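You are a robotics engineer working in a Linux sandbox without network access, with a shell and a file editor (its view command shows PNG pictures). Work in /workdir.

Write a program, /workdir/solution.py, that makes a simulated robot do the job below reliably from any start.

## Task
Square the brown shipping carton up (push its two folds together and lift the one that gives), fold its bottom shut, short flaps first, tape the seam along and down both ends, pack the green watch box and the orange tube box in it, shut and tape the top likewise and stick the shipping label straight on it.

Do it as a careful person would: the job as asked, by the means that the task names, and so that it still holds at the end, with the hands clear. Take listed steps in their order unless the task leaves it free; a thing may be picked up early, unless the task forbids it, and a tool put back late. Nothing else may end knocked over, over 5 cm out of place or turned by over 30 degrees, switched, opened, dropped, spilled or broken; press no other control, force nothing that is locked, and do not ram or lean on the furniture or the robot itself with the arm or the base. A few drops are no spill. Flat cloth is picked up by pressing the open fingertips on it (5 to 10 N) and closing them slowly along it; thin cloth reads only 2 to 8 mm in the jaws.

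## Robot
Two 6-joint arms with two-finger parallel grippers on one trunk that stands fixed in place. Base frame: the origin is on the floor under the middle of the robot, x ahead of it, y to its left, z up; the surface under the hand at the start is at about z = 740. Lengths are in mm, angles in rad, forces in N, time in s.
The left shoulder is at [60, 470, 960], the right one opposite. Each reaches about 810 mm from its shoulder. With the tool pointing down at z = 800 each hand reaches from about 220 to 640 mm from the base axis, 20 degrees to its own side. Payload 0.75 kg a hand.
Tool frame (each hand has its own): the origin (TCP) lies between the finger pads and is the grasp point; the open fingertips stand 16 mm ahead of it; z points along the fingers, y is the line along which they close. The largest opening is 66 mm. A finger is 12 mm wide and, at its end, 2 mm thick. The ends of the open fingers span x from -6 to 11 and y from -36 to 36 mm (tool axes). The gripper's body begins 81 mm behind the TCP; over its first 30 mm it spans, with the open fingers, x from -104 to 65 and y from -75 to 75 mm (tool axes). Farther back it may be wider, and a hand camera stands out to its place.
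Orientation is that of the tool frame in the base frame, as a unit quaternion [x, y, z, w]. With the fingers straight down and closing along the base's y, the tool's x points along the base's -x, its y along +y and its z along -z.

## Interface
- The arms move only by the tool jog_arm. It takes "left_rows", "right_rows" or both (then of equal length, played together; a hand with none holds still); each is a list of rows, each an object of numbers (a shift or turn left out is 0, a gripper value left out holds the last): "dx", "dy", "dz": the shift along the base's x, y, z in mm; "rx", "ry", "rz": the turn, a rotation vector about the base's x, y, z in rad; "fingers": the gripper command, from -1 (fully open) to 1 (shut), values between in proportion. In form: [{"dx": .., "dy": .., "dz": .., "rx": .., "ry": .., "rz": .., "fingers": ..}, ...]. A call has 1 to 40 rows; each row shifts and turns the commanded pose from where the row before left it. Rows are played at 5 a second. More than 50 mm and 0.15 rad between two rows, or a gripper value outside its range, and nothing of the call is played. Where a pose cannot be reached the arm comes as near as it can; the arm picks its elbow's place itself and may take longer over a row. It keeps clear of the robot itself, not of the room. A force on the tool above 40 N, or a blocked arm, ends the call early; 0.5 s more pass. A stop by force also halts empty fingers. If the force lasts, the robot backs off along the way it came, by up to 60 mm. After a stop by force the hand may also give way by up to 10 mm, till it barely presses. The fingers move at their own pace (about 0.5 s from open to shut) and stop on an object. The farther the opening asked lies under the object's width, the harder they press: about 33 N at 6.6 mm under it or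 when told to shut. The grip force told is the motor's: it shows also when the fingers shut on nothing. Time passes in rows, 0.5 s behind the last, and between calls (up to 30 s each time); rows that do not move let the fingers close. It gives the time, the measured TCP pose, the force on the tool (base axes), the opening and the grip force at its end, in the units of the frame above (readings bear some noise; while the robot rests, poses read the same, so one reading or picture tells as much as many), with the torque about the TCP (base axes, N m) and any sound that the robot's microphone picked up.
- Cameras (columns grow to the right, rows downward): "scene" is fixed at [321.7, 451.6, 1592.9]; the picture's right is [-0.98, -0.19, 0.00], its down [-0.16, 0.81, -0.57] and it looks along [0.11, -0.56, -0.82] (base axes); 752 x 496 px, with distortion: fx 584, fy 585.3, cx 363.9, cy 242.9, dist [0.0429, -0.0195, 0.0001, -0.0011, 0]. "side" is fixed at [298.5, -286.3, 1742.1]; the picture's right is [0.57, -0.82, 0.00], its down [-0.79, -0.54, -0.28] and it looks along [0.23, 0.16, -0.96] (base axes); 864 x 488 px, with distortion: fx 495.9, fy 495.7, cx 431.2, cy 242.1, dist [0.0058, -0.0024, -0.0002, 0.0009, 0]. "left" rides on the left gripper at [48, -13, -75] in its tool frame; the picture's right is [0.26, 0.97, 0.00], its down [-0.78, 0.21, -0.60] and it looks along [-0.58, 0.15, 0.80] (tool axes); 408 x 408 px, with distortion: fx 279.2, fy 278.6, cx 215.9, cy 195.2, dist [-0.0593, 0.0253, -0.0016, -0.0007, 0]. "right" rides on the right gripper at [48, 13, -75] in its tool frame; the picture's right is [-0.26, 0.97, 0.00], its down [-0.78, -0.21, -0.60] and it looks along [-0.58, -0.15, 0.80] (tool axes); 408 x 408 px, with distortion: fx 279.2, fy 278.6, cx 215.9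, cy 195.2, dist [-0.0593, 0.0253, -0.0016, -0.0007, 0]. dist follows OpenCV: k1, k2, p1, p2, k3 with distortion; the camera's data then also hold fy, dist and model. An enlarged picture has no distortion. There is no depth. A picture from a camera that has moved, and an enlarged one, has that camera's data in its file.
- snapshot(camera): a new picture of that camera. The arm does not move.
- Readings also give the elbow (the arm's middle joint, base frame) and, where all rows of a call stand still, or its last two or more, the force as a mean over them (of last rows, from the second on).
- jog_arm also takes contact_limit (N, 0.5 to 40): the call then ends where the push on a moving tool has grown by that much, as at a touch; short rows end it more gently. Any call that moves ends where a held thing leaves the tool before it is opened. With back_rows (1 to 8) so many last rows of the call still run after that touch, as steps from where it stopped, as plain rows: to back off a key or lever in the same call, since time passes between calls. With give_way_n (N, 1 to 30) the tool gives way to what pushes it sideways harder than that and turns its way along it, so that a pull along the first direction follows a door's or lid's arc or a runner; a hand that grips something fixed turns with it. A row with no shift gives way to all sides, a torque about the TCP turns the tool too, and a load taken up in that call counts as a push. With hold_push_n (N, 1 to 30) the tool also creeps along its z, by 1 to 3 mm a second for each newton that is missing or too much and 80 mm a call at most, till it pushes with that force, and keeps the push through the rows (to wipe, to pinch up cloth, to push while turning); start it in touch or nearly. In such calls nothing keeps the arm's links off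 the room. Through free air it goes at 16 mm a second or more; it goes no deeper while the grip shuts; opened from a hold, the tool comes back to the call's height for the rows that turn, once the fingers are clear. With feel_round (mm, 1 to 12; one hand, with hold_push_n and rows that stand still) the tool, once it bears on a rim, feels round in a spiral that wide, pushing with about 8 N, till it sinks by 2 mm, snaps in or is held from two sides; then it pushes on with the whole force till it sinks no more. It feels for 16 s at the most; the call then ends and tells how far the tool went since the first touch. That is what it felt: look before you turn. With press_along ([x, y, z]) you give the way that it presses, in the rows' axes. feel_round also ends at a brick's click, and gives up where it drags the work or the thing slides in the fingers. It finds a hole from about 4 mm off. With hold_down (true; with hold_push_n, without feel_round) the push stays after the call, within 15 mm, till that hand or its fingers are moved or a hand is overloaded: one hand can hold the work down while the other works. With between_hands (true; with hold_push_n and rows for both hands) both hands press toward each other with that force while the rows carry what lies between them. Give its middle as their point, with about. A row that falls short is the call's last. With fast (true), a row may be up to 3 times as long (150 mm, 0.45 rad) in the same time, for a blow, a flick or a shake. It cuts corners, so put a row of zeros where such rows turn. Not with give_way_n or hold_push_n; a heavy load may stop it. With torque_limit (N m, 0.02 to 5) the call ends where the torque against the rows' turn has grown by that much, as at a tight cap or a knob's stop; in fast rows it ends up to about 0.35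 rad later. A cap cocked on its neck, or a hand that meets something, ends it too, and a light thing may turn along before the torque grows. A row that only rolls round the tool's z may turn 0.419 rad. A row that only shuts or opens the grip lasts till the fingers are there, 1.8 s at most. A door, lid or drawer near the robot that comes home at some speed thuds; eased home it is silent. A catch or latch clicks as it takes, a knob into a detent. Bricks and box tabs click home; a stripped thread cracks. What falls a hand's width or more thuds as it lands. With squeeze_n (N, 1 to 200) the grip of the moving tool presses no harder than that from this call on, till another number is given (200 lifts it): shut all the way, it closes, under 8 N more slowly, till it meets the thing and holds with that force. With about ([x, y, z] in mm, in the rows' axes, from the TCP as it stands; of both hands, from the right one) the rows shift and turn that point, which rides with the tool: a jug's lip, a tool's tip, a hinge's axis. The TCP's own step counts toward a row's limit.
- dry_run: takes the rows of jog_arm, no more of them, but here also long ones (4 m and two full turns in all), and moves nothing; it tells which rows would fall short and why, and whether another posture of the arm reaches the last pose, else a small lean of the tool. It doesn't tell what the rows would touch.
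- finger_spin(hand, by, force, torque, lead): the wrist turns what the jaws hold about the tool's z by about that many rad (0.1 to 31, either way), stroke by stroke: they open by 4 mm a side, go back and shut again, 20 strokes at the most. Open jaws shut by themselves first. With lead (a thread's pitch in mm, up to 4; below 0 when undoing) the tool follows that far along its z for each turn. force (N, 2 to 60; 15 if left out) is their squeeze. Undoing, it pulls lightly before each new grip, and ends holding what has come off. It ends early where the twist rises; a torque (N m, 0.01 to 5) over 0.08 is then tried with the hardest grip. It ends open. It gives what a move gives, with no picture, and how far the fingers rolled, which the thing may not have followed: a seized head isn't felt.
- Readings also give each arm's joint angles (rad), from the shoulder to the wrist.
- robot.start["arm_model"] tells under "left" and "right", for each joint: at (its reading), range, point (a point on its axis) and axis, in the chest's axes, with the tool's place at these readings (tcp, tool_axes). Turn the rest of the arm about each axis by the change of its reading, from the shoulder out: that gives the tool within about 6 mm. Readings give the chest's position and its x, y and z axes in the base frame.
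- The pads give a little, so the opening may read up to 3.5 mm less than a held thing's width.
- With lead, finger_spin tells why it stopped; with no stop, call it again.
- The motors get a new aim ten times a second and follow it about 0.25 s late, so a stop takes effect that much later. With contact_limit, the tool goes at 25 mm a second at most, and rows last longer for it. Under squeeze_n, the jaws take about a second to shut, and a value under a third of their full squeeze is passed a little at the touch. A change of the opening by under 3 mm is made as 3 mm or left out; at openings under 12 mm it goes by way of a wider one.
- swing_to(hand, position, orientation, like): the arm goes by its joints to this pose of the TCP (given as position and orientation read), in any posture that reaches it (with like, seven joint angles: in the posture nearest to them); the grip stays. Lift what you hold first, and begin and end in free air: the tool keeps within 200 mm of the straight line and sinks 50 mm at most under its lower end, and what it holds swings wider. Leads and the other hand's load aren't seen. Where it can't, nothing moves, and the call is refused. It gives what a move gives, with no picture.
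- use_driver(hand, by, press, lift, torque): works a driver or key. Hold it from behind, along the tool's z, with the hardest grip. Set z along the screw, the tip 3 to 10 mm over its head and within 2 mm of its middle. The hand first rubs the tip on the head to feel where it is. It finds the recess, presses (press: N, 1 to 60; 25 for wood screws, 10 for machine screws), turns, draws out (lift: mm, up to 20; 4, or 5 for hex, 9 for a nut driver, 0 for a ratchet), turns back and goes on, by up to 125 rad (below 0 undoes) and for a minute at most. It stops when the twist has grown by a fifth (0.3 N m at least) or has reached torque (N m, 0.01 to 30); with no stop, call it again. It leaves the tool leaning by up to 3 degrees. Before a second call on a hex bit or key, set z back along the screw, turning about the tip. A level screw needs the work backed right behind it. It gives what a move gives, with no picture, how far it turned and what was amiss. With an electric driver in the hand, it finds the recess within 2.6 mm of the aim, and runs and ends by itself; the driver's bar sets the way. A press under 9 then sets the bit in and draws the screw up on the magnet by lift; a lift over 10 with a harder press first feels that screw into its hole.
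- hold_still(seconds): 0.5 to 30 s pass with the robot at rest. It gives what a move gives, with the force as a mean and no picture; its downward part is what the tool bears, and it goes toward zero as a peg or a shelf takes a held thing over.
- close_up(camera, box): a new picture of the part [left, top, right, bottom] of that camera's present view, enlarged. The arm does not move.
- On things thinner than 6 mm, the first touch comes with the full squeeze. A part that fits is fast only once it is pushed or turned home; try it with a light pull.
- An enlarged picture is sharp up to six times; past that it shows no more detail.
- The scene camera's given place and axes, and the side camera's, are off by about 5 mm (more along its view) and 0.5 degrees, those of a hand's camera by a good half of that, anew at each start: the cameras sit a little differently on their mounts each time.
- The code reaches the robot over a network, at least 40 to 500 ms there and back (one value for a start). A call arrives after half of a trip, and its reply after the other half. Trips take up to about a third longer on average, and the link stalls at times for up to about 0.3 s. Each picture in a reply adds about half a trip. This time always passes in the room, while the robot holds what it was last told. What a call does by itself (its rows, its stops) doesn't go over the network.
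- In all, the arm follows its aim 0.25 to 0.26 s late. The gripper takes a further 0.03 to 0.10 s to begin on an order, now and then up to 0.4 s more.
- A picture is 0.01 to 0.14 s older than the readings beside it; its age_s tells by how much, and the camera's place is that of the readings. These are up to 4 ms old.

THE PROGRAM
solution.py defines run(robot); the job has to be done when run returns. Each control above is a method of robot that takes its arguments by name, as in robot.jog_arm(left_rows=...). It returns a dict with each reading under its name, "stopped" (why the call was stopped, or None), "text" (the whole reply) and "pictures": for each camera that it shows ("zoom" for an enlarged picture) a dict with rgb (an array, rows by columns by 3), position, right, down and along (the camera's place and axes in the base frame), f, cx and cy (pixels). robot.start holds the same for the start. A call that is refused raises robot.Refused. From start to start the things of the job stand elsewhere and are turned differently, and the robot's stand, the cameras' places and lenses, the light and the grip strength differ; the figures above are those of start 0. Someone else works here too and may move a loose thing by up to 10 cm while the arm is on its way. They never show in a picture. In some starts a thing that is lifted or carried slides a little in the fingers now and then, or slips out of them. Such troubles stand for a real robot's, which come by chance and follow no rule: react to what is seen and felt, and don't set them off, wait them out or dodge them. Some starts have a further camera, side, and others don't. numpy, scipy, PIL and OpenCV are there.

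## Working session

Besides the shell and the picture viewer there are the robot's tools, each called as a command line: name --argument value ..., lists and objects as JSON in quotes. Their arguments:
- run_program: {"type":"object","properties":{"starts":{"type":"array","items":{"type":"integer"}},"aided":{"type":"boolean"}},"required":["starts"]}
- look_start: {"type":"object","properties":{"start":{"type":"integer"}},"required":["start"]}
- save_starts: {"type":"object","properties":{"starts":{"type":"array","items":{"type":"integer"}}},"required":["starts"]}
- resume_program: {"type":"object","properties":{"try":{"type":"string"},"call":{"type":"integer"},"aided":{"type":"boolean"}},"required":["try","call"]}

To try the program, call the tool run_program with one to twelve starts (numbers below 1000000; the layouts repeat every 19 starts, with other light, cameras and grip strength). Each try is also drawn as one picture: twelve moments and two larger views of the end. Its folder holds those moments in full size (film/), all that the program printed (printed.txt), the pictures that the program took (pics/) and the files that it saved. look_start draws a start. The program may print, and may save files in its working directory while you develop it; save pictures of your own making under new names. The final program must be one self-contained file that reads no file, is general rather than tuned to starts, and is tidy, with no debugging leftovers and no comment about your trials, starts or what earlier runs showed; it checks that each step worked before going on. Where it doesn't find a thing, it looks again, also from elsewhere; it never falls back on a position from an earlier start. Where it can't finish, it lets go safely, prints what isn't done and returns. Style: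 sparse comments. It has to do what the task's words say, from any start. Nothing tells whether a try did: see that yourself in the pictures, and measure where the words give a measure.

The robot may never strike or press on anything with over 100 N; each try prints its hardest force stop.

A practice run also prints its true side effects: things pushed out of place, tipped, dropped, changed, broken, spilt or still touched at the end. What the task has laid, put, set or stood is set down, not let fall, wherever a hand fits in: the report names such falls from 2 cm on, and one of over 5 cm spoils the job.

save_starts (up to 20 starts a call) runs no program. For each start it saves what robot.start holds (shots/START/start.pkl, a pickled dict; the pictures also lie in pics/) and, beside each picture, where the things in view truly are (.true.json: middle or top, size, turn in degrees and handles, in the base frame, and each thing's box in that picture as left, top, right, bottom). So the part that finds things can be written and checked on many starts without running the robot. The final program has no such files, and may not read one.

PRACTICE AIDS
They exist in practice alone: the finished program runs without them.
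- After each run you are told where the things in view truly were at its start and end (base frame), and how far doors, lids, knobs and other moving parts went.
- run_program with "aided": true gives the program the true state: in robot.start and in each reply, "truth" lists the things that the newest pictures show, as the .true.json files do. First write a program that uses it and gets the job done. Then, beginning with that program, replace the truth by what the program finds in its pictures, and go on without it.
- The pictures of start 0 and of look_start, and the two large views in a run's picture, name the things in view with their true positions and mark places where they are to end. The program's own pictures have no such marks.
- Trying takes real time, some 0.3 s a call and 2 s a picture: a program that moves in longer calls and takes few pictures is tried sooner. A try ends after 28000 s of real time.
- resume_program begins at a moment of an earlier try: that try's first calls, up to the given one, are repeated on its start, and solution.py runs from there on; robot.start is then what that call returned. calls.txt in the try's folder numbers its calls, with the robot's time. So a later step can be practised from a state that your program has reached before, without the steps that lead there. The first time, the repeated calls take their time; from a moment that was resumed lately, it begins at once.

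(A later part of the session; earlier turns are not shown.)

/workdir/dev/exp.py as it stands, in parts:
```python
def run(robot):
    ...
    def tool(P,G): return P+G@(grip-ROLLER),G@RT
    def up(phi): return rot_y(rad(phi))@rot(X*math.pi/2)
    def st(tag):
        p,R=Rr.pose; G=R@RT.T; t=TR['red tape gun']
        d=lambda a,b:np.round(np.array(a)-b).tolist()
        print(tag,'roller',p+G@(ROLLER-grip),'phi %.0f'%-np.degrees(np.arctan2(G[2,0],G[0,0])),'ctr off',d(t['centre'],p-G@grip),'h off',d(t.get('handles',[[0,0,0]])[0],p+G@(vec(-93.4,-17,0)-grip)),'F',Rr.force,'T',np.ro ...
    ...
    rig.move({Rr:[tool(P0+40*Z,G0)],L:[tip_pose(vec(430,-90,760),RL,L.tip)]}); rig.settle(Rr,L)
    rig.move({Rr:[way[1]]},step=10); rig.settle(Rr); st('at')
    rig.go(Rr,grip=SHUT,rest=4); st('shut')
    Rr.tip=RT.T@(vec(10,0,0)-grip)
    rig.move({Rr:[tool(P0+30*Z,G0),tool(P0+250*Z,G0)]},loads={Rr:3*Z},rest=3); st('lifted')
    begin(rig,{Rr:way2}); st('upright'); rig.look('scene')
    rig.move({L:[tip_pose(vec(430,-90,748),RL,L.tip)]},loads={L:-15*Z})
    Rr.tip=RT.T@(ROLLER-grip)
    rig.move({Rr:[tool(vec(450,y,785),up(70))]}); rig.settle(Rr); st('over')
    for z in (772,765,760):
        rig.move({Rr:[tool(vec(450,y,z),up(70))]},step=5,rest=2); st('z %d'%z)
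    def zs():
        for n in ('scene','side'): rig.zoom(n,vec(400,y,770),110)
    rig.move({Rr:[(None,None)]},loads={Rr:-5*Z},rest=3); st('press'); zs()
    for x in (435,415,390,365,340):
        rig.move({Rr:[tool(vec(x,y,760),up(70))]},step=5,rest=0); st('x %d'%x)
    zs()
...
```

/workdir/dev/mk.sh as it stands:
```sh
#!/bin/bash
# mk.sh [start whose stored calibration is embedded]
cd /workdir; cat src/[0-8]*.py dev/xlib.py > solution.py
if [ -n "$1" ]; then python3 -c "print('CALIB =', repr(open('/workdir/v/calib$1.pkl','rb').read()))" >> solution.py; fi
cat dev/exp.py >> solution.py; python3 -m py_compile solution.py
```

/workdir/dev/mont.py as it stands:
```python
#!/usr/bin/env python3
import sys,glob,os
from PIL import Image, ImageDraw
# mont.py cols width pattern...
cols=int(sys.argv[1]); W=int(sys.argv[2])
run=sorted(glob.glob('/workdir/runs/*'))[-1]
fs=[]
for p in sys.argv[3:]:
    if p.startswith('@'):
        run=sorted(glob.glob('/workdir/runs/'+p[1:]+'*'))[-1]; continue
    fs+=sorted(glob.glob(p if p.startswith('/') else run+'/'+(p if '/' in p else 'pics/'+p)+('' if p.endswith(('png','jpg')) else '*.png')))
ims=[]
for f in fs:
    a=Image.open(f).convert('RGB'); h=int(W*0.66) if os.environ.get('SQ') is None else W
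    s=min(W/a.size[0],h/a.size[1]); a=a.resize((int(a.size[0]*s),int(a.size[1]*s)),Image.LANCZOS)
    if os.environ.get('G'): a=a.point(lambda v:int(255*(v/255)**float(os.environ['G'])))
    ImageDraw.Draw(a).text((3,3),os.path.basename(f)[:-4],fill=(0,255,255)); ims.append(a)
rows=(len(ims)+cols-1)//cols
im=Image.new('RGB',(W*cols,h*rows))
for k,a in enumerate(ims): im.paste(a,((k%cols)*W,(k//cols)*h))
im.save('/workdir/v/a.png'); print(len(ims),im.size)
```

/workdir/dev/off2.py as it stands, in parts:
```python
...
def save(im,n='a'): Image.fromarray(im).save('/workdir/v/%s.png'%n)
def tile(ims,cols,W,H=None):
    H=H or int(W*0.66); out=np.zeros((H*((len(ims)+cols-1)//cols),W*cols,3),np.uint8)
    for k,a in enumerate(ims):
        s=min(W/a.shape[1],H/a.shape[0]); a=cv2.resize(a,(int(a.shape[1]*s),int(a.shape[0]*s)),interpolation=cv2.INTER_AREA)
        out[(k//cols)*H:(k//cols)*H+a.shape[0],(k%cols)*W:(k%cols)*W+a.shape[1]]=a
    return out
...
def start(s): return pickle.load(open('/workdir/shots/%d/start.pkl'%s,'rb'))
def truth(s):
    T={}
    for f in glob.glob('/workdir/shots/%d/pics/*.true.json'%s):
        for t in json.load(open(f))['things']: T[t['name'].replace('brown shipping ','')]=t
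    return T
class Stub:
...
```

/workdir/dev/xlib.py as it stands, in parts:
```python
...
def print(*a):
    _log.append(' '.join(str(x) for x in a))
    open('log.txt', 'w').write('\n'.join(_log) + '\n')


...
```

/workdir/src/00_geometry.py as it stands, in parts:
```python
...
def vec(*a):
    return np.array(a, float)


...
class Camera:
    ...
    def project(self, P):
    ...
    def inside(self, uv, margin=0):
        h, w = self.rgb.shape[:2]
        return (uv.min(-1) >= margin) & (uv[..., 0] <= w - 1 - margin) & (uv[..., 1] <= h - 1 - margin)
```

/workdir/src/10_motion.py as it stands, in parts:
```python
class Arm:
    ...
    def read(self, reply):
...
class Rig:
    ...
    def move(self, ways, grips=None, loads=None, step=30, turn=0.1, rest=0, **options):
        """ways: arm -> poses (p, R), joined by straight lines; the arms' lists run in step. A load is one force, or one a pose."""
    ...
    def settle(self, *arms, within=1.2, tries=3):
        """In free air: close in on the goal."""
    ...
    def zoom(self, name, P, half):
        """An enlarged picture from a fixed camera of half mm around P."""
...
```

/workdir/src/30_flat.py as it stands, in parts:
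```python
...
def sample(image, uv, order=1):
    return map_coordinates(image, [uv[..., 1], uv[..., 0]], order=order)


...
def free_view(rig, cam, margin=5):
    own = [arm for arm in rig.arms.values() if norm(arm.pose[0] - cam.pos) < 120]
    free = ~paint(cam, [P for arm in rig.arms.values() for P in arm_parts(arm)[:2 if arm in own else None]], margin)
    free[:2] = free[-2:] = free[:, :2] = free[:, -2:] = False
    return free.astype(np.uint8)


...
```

View /workdir/v/a.png

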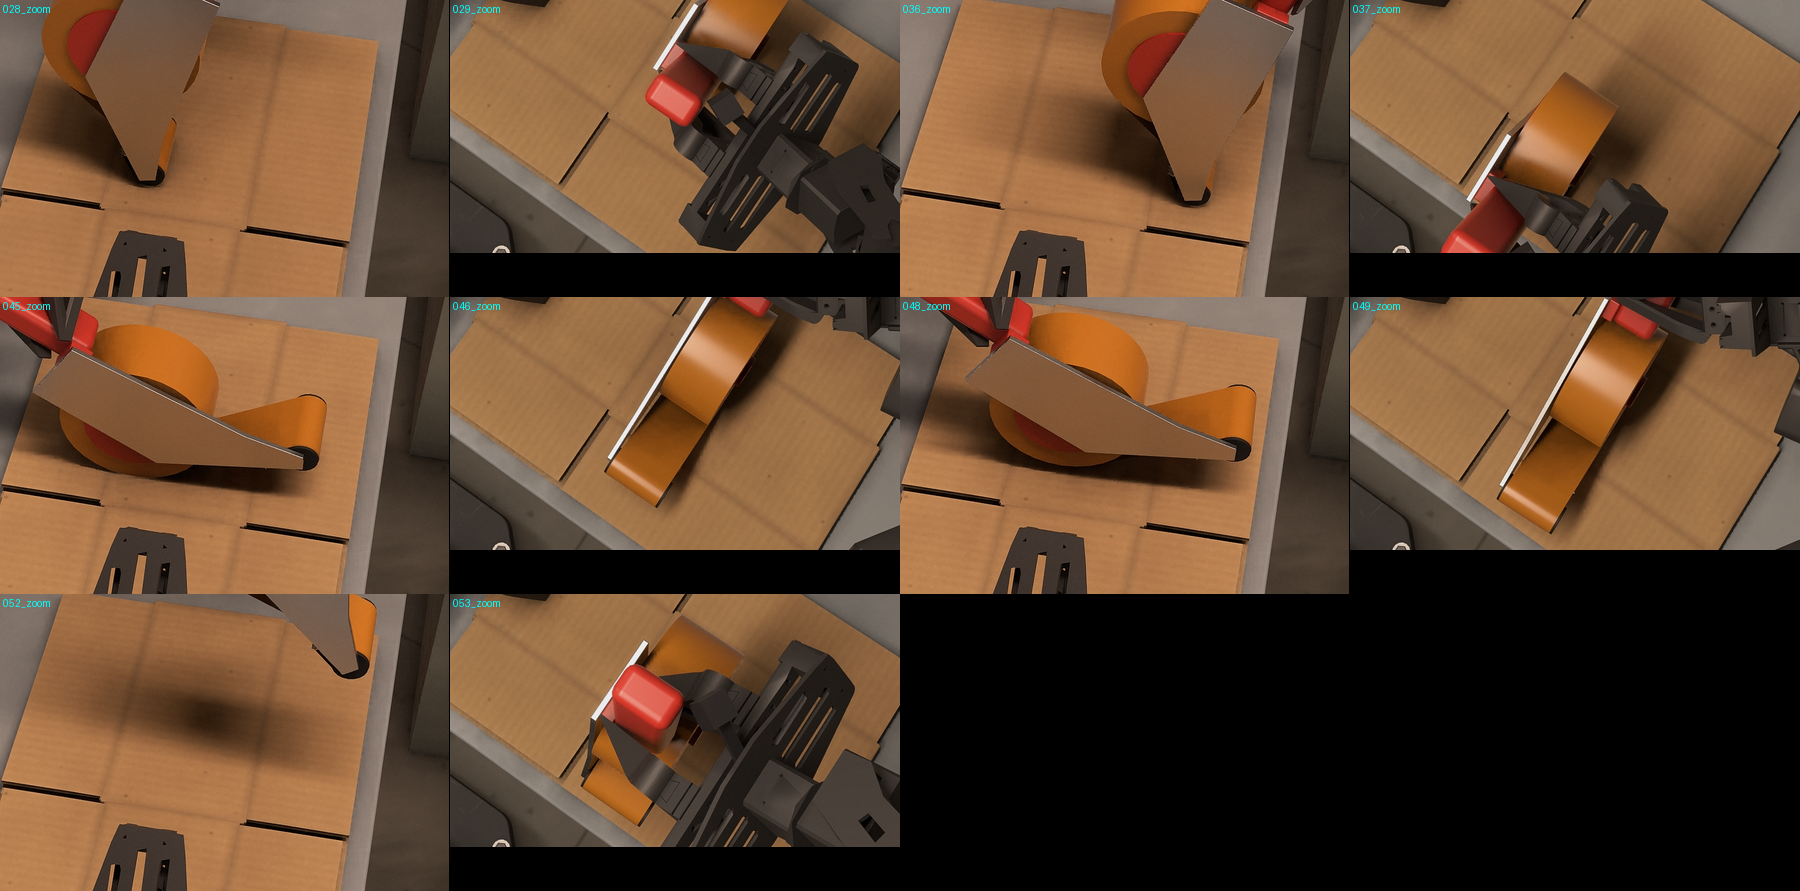

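```bash
cd /workdir && SQ=1 python3 dev/mont.py 2 800 '036_zoom' '052_zoom' && cat runs/029_start0/printed.txt | tail -5; ls runs/029_start0 runs/029_start0/film; cat runs/029_start0/calls.txt | sed -n '24,40p' | cut -c1-220
```

```text
2 (1600, 800)
runs/029_start0:
calls.txt
film
film.png
log.txt
pics
printed.txt
solution.py

runs/029_start0/film:
00_0s.png
01_6s.png
02_12s.png
03_20s.png
04_24s.png
05_30s.png
06_36s.png
07_41s.png
08_47s.png
09_53s.png
10_61s.png
11_61s.png
24 36.1 s close_up
25 37.5 s jog_arm
26 39.0 s jog_arm
27 40.7 s jog_arm
28 42.4 s jog_arm
29 44.1 s jog_arm
30 44.2 s close_up
31 44.5 s close_up
32 46.9 s jog_arm
33 48.8 s jog_arm
34 50.1 s jog_arm
35 51.4 s jog_arm
36 52.6 s jog_arm
37 52.8 s close_up
38 53.1 s close_up
39 56.1 s jog_arm
40 56.2 s close_up
```

View /workdir/v/a.png

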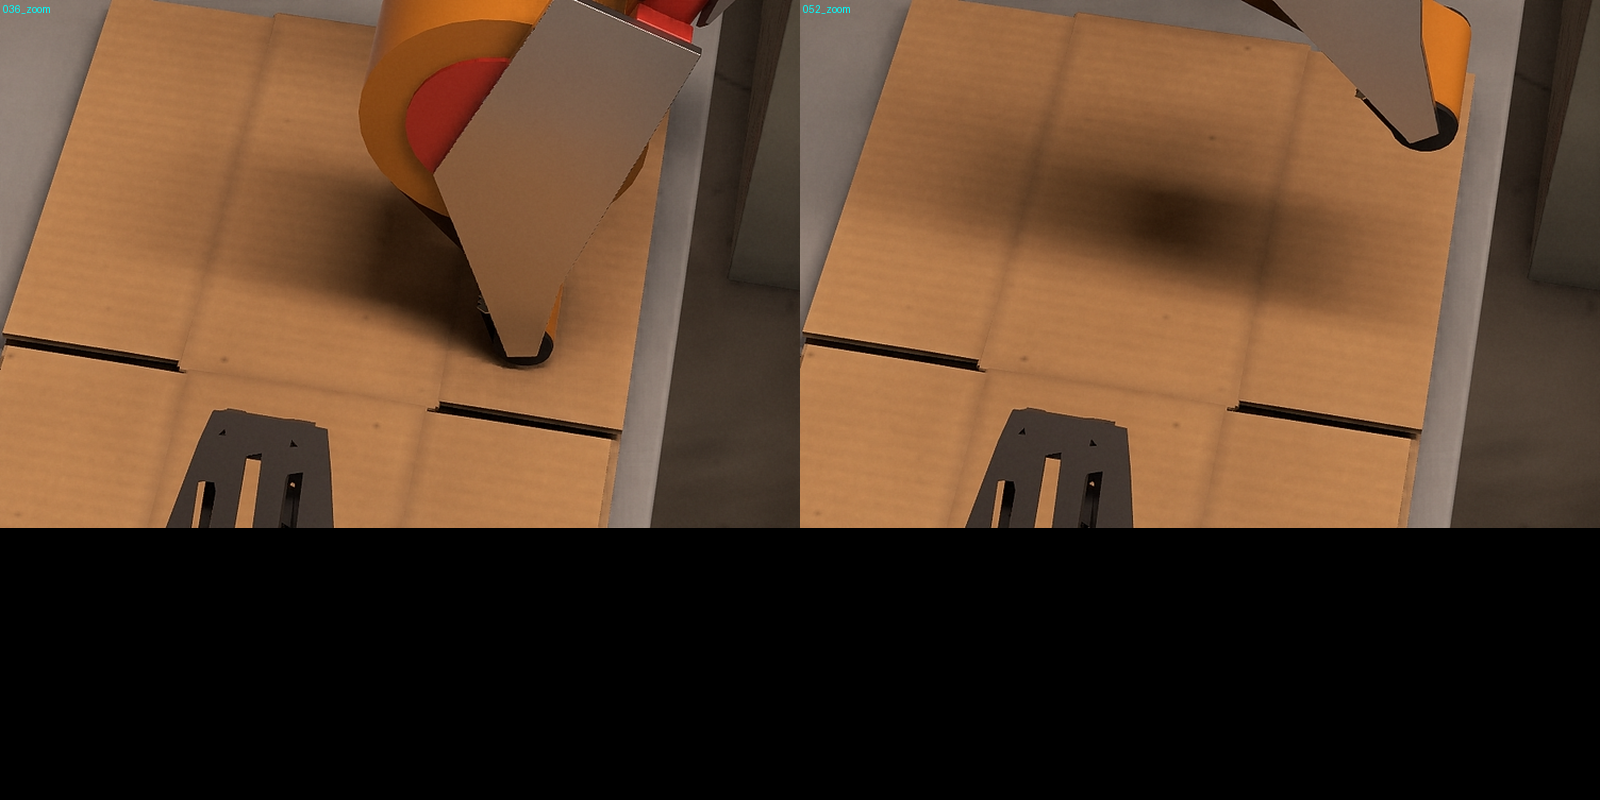

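```bash
cd /workdir && python3 - <<'E'
s=open('dev/exp.py').read()
i=s.index("    rig.move({Rr:[tool(vec(450,y,785),up(70))]})")
s=s[:i]+'''    for phi,f,x0,x1 in ((70,16,470,400),(45,8,470,400),(22,8,475,420),(105,10,440,385),(70,10,390,460)):
        rig.move({Rr:[tool(vec(x0,y,790),up(phi))]},loads={Rr:3*Z}); rig.settle(Rr)
        rig.move({Rr:[tool(vec(x0,y,764),up(phi))]},step=6)
        rig.move({Rr:[(None,None)]},loads={Rr:(1-f)*Z},rest=6); st('press %d %d'%(phi,f))
        rig.move({Rr:[tool(vec(x1,y,764),up(phi))]},step=5); st('moved')
        rig.move({Rr:[tool(vec(x1,y,800),up(phi))]},loads={Rr:3*Z},step=8); st('up')
        rig.zoom('scene',vec(420,y,770),110)
'''
open('dev/exp.py','w').write(s)
E
dev/mk.sh 0 && python3 dev/sim.py 0 2>&1 | grep -E 'posture|Error|Trouble'
```

```text
posture right [-0.3 -0.   2.3  0.7  0.4 -1.2] room 0.03
posture left [ 0.8  0.9  0.9  0.6  0.9 -2.6] room 0.11
posture right [ 0.2 -0.1  1.9  1.   1.1  1.2] room 0.19
```

run_program --starts '[0]' --aided true

```text
start 0: the program ran to its end; ended at 90 s after 56 calls; force stops 0; side effects: post carton left is still touched; post gun is still touched; picture: runs/030_start0/film.png
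truly, at the start (base frame, mm): brown shipping carton middle [430.0, -148.0, 742.0], turned -90.0 degrees; green watch box middle [455.0, 100.0, 770.0], turned -77.0 degrees; brown shipping carton inside top [383.0, -148.0, 818.0], turned -90.0 degrees; orange tube box middle [483.0, 223.0, 768.0], turned 162.0 degrees; shipping label middle [604.0, 140.0, 815.0], turned -90.0 degrees; brown shipping carton left bottom flap middle [343.0, -118.0, 748.0], turned to 0.0 degrees (shut 90.0, open 0.0); brown shipping carton front bottom flap middle [339.0, -148.0, 742.0], turned to 0.0 degrees (shut 90.0, open 0.0); brown shipping carton left wall middle [430.0, -118.0, 748.0], turned to 2.0 degrees (shut 90.0, open 0.0); brown shipping carton back bottom flap middle [340.0, -298.0, 751.0], turned to 0.0 degrees (shut 90.0, open 0.0); order board middle [420.0, 170.0, 744.0], turned -90.0 degrees; brown shipping carton back wall middle [431.0, -298.0, 751.0], turned to 178.0 degrees (shut 90.0, open 0.0); brown shipping carton left top flap middle [517.0, -117.0, 748.0], turned to 0.0 degrees (shut 90.0, open 0.0); brown shipping carton front top flap middle [522.0, -147.0, 742.0], turned to 0.0 degrees (shut 90.0, open 0.0); brown shipping carton back top flap middle [523.0, -297.0, 751.0], turned to 0.0 degrees (shut 90.0, open 0.0)
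truly, at the end (base frame, mm): brown shipping carton middle [431.0, -149.0, 742.0], turned -90.0 degrees; green watch box middle [455.0, 100.0, 770.0], turned -77.0 degrees; brown shipping carton inside top [384.0, -149.0, 818.0], turned -90.0 degrees; orange tube box middle [483.0, 223.0, 768.0], turned 162.0 degrees; shipping label middle [604.0, 140.0, 815.0], turned -90.0 degrees; brown shipping carton left wall middle [431.0, -119.0, 748.0], turned to 2.0 degrees (shut 90.0, open 0.0); red tape gun middle [451.0, -266.0, 950.0], turned -53.0 degrees; brown shipping carton left bottom flap middle [343.0, -119.0, 748.0], turned to 0.0 degrees (shut 90.0, open 0.0); brown shipping carton left top flap middle [518.0, -119.0, 748.0], turned to 0.0 degrees (shut 90.0, open 0.0); brown shipping carton front bottom flap middle [340.0, -150.0, 742.0], turned to 0.0 degrees (shut 90.0, open 0.0); brown shipping carton front top flap middle [522.0, -149.0, 742.0], turned to 0.0 degrees (shut 90.0, open 0.0); brown shipping carton back wall middle [432.0, -299.0, 751.0], turned to 178.0 degrees (shut 90.0, open 0.0); brown shipping carton back bottom flap middle [340.0, -300.0, 751.0], turned to 0.0 degrees (shut 90.0, open 0.0); brown shipping carton back top flap middle [523.0, -299.0, 751.0], turned to 0.5 degrees (shut 90.0, open 0.0); order board middle [420.0, 170.0, 744.0], turned -90.0 degrees; label feeder middle [630.0, 140.0, 777.0], turned -90.0 degrees
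truly, parts that move: brown shipping carton left bottom flap turns from 90 (shut) to 0 (open) degrees: 0 at the start, 0 to 0 on the way, 0 at the end; brown shipping carton front bottom flap turns from 90 (shut) to 0 (open) degrees: 0 at the start, 0 to 0 on the way, 0 at the end; brown shipping carton left wall turns from 90 (shut) to 0 (open) degrees: 2 at the start, 2 to 2 on the way, 2 at the end; brown shipping carton back bottom flap turns from 90 (shut) to 0 (open) degrees: 0 at the start, 0 to 0 on the way, 0 at the end; brown shipping carton back wall turns from 90 (shut) to 0 (open) degrees: 178 at the start, 178 to 178 on the way, 178 at the end; brown shipping carton left top flap turns from 90 (shut) to 0 (open) degrees: 0 at the start, 0 to 0 on the way, 0 at the end; brown shipping carton front top flap turns from 90 (shut) to 0 (open) degrees: 0 at the start, 0 to 0 on the way, 0 at the end; brown shipping carton back top flap turns from 90 (shut) to 0 (open) degrees: 0 at the start, 0 to 0.5 on the way, 0.5 at the end
```

```bash
cd /workdir && dev/lg | tail -22 && python3 dev/mont.py 3 560 '*zoom'
```

```text
at roller [ 645.1 -537.3  772.4] phi -1 ctr off [-2.0, 1.0, -2.0] h off [-2.0, -0.0, -1.0] F [ 1.  -1.3 -2.7] T [0.07, -0.09, 0.04] op 65.9 FL [ 4.  -3.6 -2.3] [430.0, -148.0, 742.0] []
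shut roller [ 644.9 -536.4  771.4] phi -0 ctr off [-1.0, -1.0, -1.0] h off [-1.0, -3.0, -1.0] F [ 0.8 -1.7 -0.4] T [0.22, -0.19, 0.2] op 21.8 FL [ 3.9 -3.3 -2.2] [430.0, -148.0, 742.0] []
lifted roller [ 640.5 -532.1 1009.4] phi 1 ctr off [-1.0, -0.0, -2.0] h off [-1.0, -2.0, -1.0] F [ 0.5 -0.4 -6.2] T [-0.17, 0.16, -0.04] op 21.8 FL [ 2.1 -2.8 -2.4] [430.0, -148.0, 742.0] []
posture right [ 0.2 -0.1  1.9  1.   1.1  1.2] room 0.19
upright roller [ 444.8 -252.4  893.9] phi 71 ctr off [-1.0, 4.0, -1.0] h off [-0.0, 2.0, -1.0] F [-3.7 -0.9 -5.3] T [-0.08, 0.08, -0.11] op 21.8 FL [ 1.9 -2.4 -1.6] [430.0, -148.0, 742.0] []
press 70 16 roller [ 472.5 -247.1  765.3] phi 70 ctr off [0.0, 3.0, -1.0] h off [-0.0, 2.0, -1.0] F [ 0.7  0.4 10.5] T [0.03, -0.26, 0.08] op 21.8 FL [-2.1  2.9  9.3] [431.0, -149.0, 742.0] []
moved roller [ 404.7 -253.5  765.5] phi 70 ctr off [0.0, 2.0, -1.0] h off [-0.0, 2.0, -1.0] F [3.9 0.4 6.1] T [0.17, -0.39, 0.12] op 21.8 FL [-3.2  2.7 11.2] [431.0, -149.0, 742.0] []
up roller [ 397.2 -250.3  796.5] phi 71 ctr off [0.0, 2.0, -2.0] h off [0.0, 2.0, -1.0] F [ 0.7  0.3 -6.9] T [-0.01, 0.12, -0.09] op 21.8 FL [-2.   3.3 11.9] [431.0, -149.0, 742.0] []
press 45 8 roller [ 471.8 -251.   763.9] phi 44 ctr off [1.0, 2.0, 0.0] h off [-1.0, 1.0, -1.0] F [-1.2 -1.1  5.3] T [0.18, -0.63, 0.06] op 21.8 FL [-2.2  2.5  9.6] [431.0, -149.0, 742.0] []
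moved roller [ 402.  -254.6  763.6] phi 45 ctr off [1.0, 2.0, 0.0] h off [-1.0, 0.0, -2.0] F [2.9 0.5 1.1] T [0.13, -0.73, 0.08] op 21.8 FL [-2.5  2.7 10.3] [431.0, -149.0, 742.0] []
up roller [ 396.9 -250.9  796.7] phi 45 ctr off [0.0, 2.0, -2.0] h off [0.0, 0.0, -2.0] F [ 1.4  0.2 -7.4] T [0.11, 0.28, 0.08] op 21.8 FL [-1.6  2.5 11.1] [431.0, -149.0, 742.0] []
press 22 8 roller [ 472.5 -251.6  758.5] phi 22 ctr off [1.0, 1.0, 1.0] h off [0.0, 0.0, -3.0] F [-2.4 -0.7  5. ] T [0.09, -0.94, -0.08] op 21.8 FL [-0.3  0.4  9.2] [431.0, -149.0, 742.0] []
  NOTE right hand out of reach, approached as far as the arm can: row 6 (row 6: the arm would meet the robot's body; short by 4.0 mm and 0.0 rad)
moved roller [ 447.5 -253.3  754.9] phi 23 ctr off [1.0, 1.0, 2.0] h off [-1.0, -0.0, -5.0] F [ 3.6 -0.4  4.3] T [-0.04, -0.83, 0.11] op 22.2 FL [-1.3  2.  10.5] [431.0, -149.0, 742.0] []
  NOTE right hand out of reach, approached as far as the arm can: row 1 (row 1: the arm would meet the robot's body; short by 9.0 mm and 0.017 rad)
up roller [ 445.5 -253.8  754.3] phi 23 ctr off [2.0, 1.0, 3.0] h off [0.0, -0.0, -5.0] F [ 1.3  0.  -2. ] T [0.16, -0.92, 0.08] op 22.2 FL [-0.8  1.7 10.3] [431.0, -149.0, 742.0] []
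press 105 10 roller [ 443.2 -254.9  756.2] phi 104 ctr off [1.0, -10.0, 4.0] h off [1.0, 15.0, 1.0] F [3.  0.  3.2] T [-0.16, 0.37, 0.12] op 21.8 FL [0.1 0.  9.4] [431.0, -149.0, 742.0] []
moved roller [ 379.6 -258.5  754.2] phi 106 ctr off [1.0, -12.0, 5.0] h off [1.0, 17.0, 0.0] F [ 6.1  0.5 -1.8] T [-0.08, 0.25, 0.13] op 21.8 FL [-0.7  1.2 10.1] [431.0, -149.0, 742.0] []
up roller [ 370.7 -251.   797.1] phi 108 ctr off [1.0, -11.0, 5.0] h off [1.0, 16.0, 1.0] F [ 1.1  0.7 -7. ] T [0.13, -0.13, -0.1] op 21.8 FL [-0.4  0.9 10.5] [431.0, -149.0, 742.0] []
press 70 10 roller [ 382.6 -253.7  758.5] phi 72 ctr off [-1.0, -12.0, 3.0] h off [1.0, 15.0, -0.0] F [-0.3  0.4  4.2] T [-0.11, 0.0, 0.1] op 21.8 FL [ 0.2 -0.2  9.1] [431.0, -149.0, 742.0] []
moved roller [ 440.9 -253.1  754.8] phi 74 ctr off [-2.0, -14.0, 5.0] h off [1.0, 18.0, 0.0] F [-4.6 -0.4  1.5] T [-0.2, 0.12, -0.11] op 21.8 FL [-0.6  0.3  9.7] [431.0, -149.0, 742.0] []
up roller [ 446.8 -250.8  794.7] phi 73 ctr off [-2.0, -15.0, 5.0] h off [1.0, 17.0, 0.0] F [ 0.9  0.5 -7. ] T [0.14, 0.1, -0.14] op 21.8 FL [-1.6  1.8 10.4] [431.0, -149.0, 742.0] []
5 (1680, 738)
```

View /workdir/v/a.png

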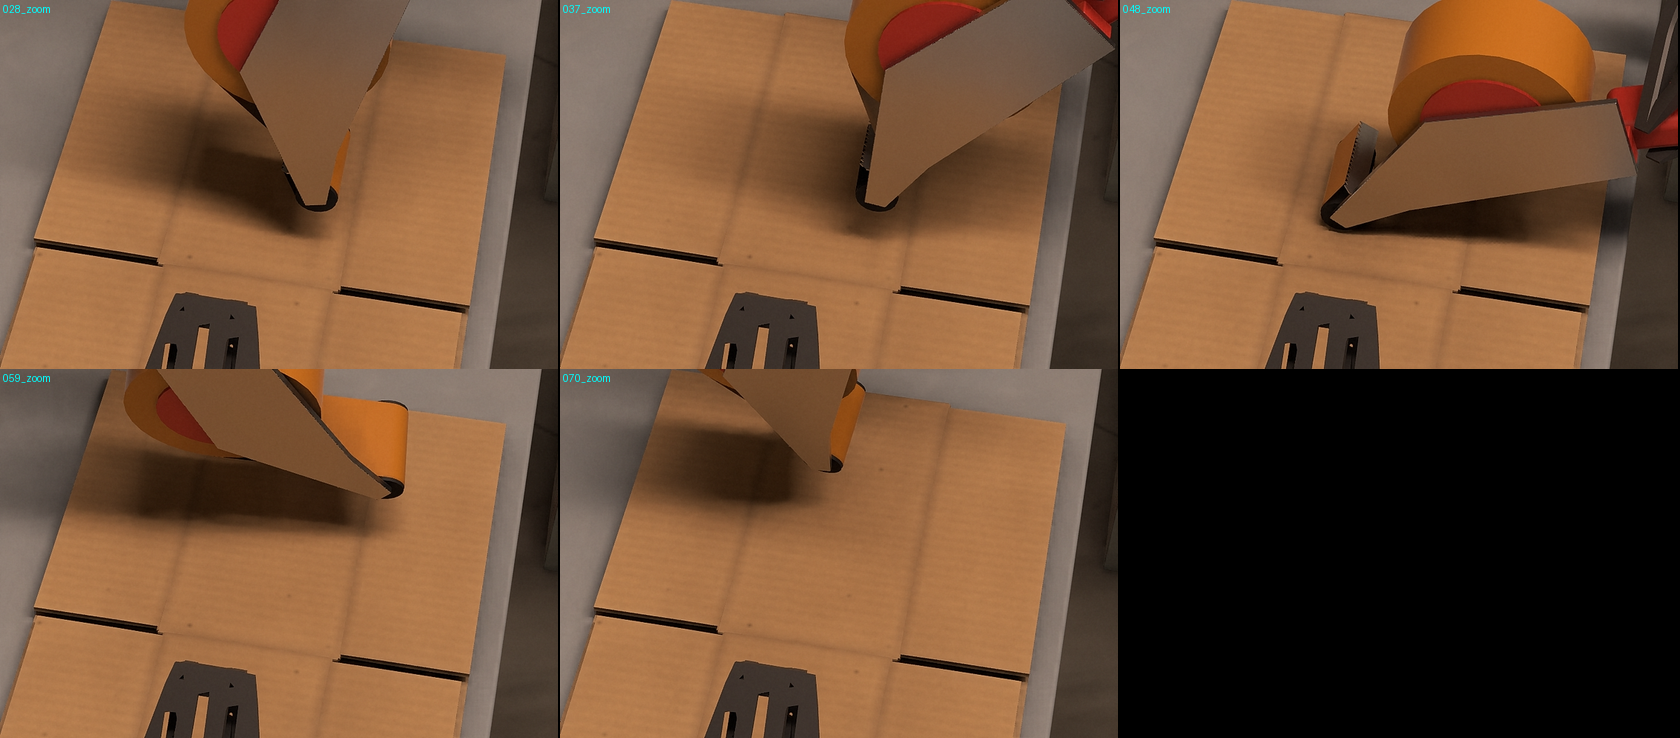

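```bash
cd /workdir
cat dev/top.py; python3 - <<'E'
exec(open('dev/off2.py').read())
for s in range(19):
    T=truth(s); f=lambda n:(lambda t:'%4.0f %4.0f %4.0f'%(t['centre'][0],t['centre'][1],t['yaw']) if t else '   -    -    -')(T.get(n))
    print('%2d'%s,'|'.join(f(n) for n in('carton','order board','green watch box','orange tube box','shipping label','red tape gun','carton leaflet')), 'side' in start(s)['pictures'], np.round(start(s)['pictures']['scene']['position']))
E
```

```text
exec(open('/workdir/dev/off.py').read())
S=0.3; W,H=330,230
im=np.full((H*4,W*5,3),255,np.uint8)
for s in range(19):
    T=truth(s); ox,oy=(s%5)*W,(s//5)*H
    px=lambda p:(int(ox+(420-p[1])*S),int(oy+(860-p[0])*S))
    if s==0: print({n:{k:v for k,v in t.items() if k not in('box','name')} for n,t in T.items() if 'flap' not in n and 'wall' not in n})
    for x in range(200,800,100): cv2.line(im,px((x,420)),px((x,-660)),(225,225,225))
    for y in range(-600,401,100): cv2.line(im,px((120,y)),px((850,y)),(225,225,225) if y else (150,150,150))
    for n,t in T.items():
        if 'flap' in n or 'wall' in n or 'goal' in n or 'centre' not in t or 'size' not in t: continue
        c=np.array(t['centre'][:2],float); a=np.radians(t.get('yaw',0)); R=rotz(a)[:2,:2]; sz=np.array(t['size'][:2])/2
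        if n=='carton': c=c+R@[75,0]; sz=vec(180,129); cv2.circle(im,px(c-R@[180,0]),3,(255,0,0),-1)
        P=[px(c+R@(sz*k)) for k in ([1,1],[1,-1],[-1,-1],[-1,1])]
        sub=im[oy:oy+H,ox:ox+W].copy(); col={'carton':(160,100,0),'tape gun':(255,0,0)}.get(n,(0,150,0) if 'green' in n else (255,140,0) if 'orange' in n else (0,0,0))
        cv2.polylines(sub,[np.array(P)-[ox,oy]],True,col); im[oy:oy+H,ox:ox+W]=sub
    cv2.putText(im,str(s),(ox+3,oy+H-5),0,0.6,(0,0,255),2); cv2.rectangle(im,(ox,oy),(ox+W,oy+H),(0,0,0))
save(im)
 0  430 -148  -90| 420  170  -90| 455  100  -77| 483  223  162| 604  140  -90|   -    -    -|   -    -    - True [ 322.  452. 1593.]
 1  387 -117 -115| 319  205  -93| 409  146   73| 402  275  111| 526   94  -68| 381 -522    3|   -    -    - True [ -71.  537. 1906.]
 2  452 -154  -93| 409  217  -99| 367  266   20| 503  209 -124| 614  163  -96|   -    -    -|   -    -    - True [ 386. -724. 1520.]
 3  448 -181  -62| 425  120 -106| 355  156   29| 484   79 -121| 621   72  -90|   -    -    -|   -    -    - True [ 286. -820. 1448.]
 4  382 -276  -83|   -    -    -| 401   -6 -123| 261  107   10| 517  -24 -107|   -    -    -|   -    -    - True [  71. -870. 1902.]
 5  378 -127  -83| 396  208 -105| 333  130 -163| 468  262  -81| 575  116  -83|   -    -    -|   -    -    - True [ 164. -583. 1547.]
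 6  486  -38  -92| 420  220  -90| 337  223 -167| 499  169   73| 604  190  -90|   -    -    -|   -    -    - True [ 160.  684. 1390.]
 7  421  -81  -68| 357  230  -97| 308  314   12| 452  242   82| 563  163  -91|   -    -    -|   -    -    - True [1088. -377. 1423.]
 8    -    -    -|   -    -    -| 324  153   -9| 456   17 -176| 566   10  -83| 460 -629    3| 811 -279  -79 True [-122.  535. 1699.]
 9  399 -127  -52| 381  152  -88| 382  108  179| 473  160  -76| 566  126  -82|   -    -    -|   -    -    - True [ 388. -653. 1569.]
10  384  -96  -85| 374  269  -81| 329  306 -102| 430  216   -2| 558  194  -77|   -    -    -|   -    -    - True [ 188. -495. 1637.]
11  392 -130  -81| 346  137 -103| 315  183  113| 426  151 -100| 511   82  -87|   -    -    -|   -    -    - True [ -24. -875. 1794.]
12  495 -155  -93| 433  194  -75| 389  143 -154| 503  274   94| 628  120 -103|   -    -    -|   -    -    - True [ 447. -816. 1374.]
13  442 -109  -68| 370  163 -103| 314  256 -141| 431   96   -7| 568  120  -80|   -    -    -|   -    -    - True [ 269. -690. 1530.]
14  433 -174  -57| 408  125  -88| 378   88 -172| 463  112  -89| 626   95  -91|   -    -    -|   -    -    - True [ 116. -693. 1492.]
15  448 -199  -41| 437  116  -95| 367  175  -79| 455  186  100| 617   81 -115|   -    -    -|   -    -    - True [ 153. -700. 1552.]
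16  376  -72  -76| 361  232  -90| 322  195   47| 447  209   47| 577  234 -104| 440 -417    7|   -    -    - True [-306. -658. 1694.]
17  445 -144  -72| 420  170  -90| 343  135  -46| 496  104 -124| 601  123  -88|   -    -    -|   -    -    - True [  31. -791. 1339.]
18  457 -143  -82| 370  181  -96| 334  257  177| 292  169  179| 570  149 -103|   -    -    -|   -    -    - True [  94. -766. 1916.]
```

```bash
cd /workdir && python3 - <<'E'
exec(open('dev/off2.py').read())
ims=[]
for s in range(19):
    st=start(s); rig=Rig(Stub(s)); acc=None
    xs=np.arange(780,120,-1/0.36); ys=np.arange(400,-760,-1/0.36)
    P=np.stack(list(np.meshgrid(xs,ys,indexing='ij'))+[np.full((len(xs),len(ys)),745.)],-1)
    im=np.zeros(P.shape,np.uint8); have=np.zeros(P.shape[:2],bool)
    cams=sorted([Camera(p) for n,p in st['pictures'].items() if n in('scene','side')],key=lambda c:c.R[2,2])
    for cam in cams:
        uv=cam.project(P); free=free_view(rig,cam,3); ok=cam.inside(uv)&(sample(free,uv,0)>0)&~have
        a=cv2.remap(cam.rgb,uv[...,0].astype(np.float32),uv[...,1].astype(np.float32),cv2.INTER_LINEAR); im[ok]=a[ok]; have|=ok
    o=im.copy()
    for x in range(200,800,100): cv2.line(o,(0,int((780-x)*.36)),(im.shape[1],int((780-x)*.36)),(0,255,255))
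    for y in range(-700,400,100): cv2.line(o,(int((400-y)*.36),0),(int((400-y)*.36),im.shape[0]),(0,255,255) if y else (255,0,0))
    im=cv2.addWeighted(im,.8,o,.2,0); cv2.putText(im,str(s),(3,20),0,0.7,(255,255,0),2); ims.append(im)
save(tile(ims,4,420,240))
E
```

```text
(no output)
```

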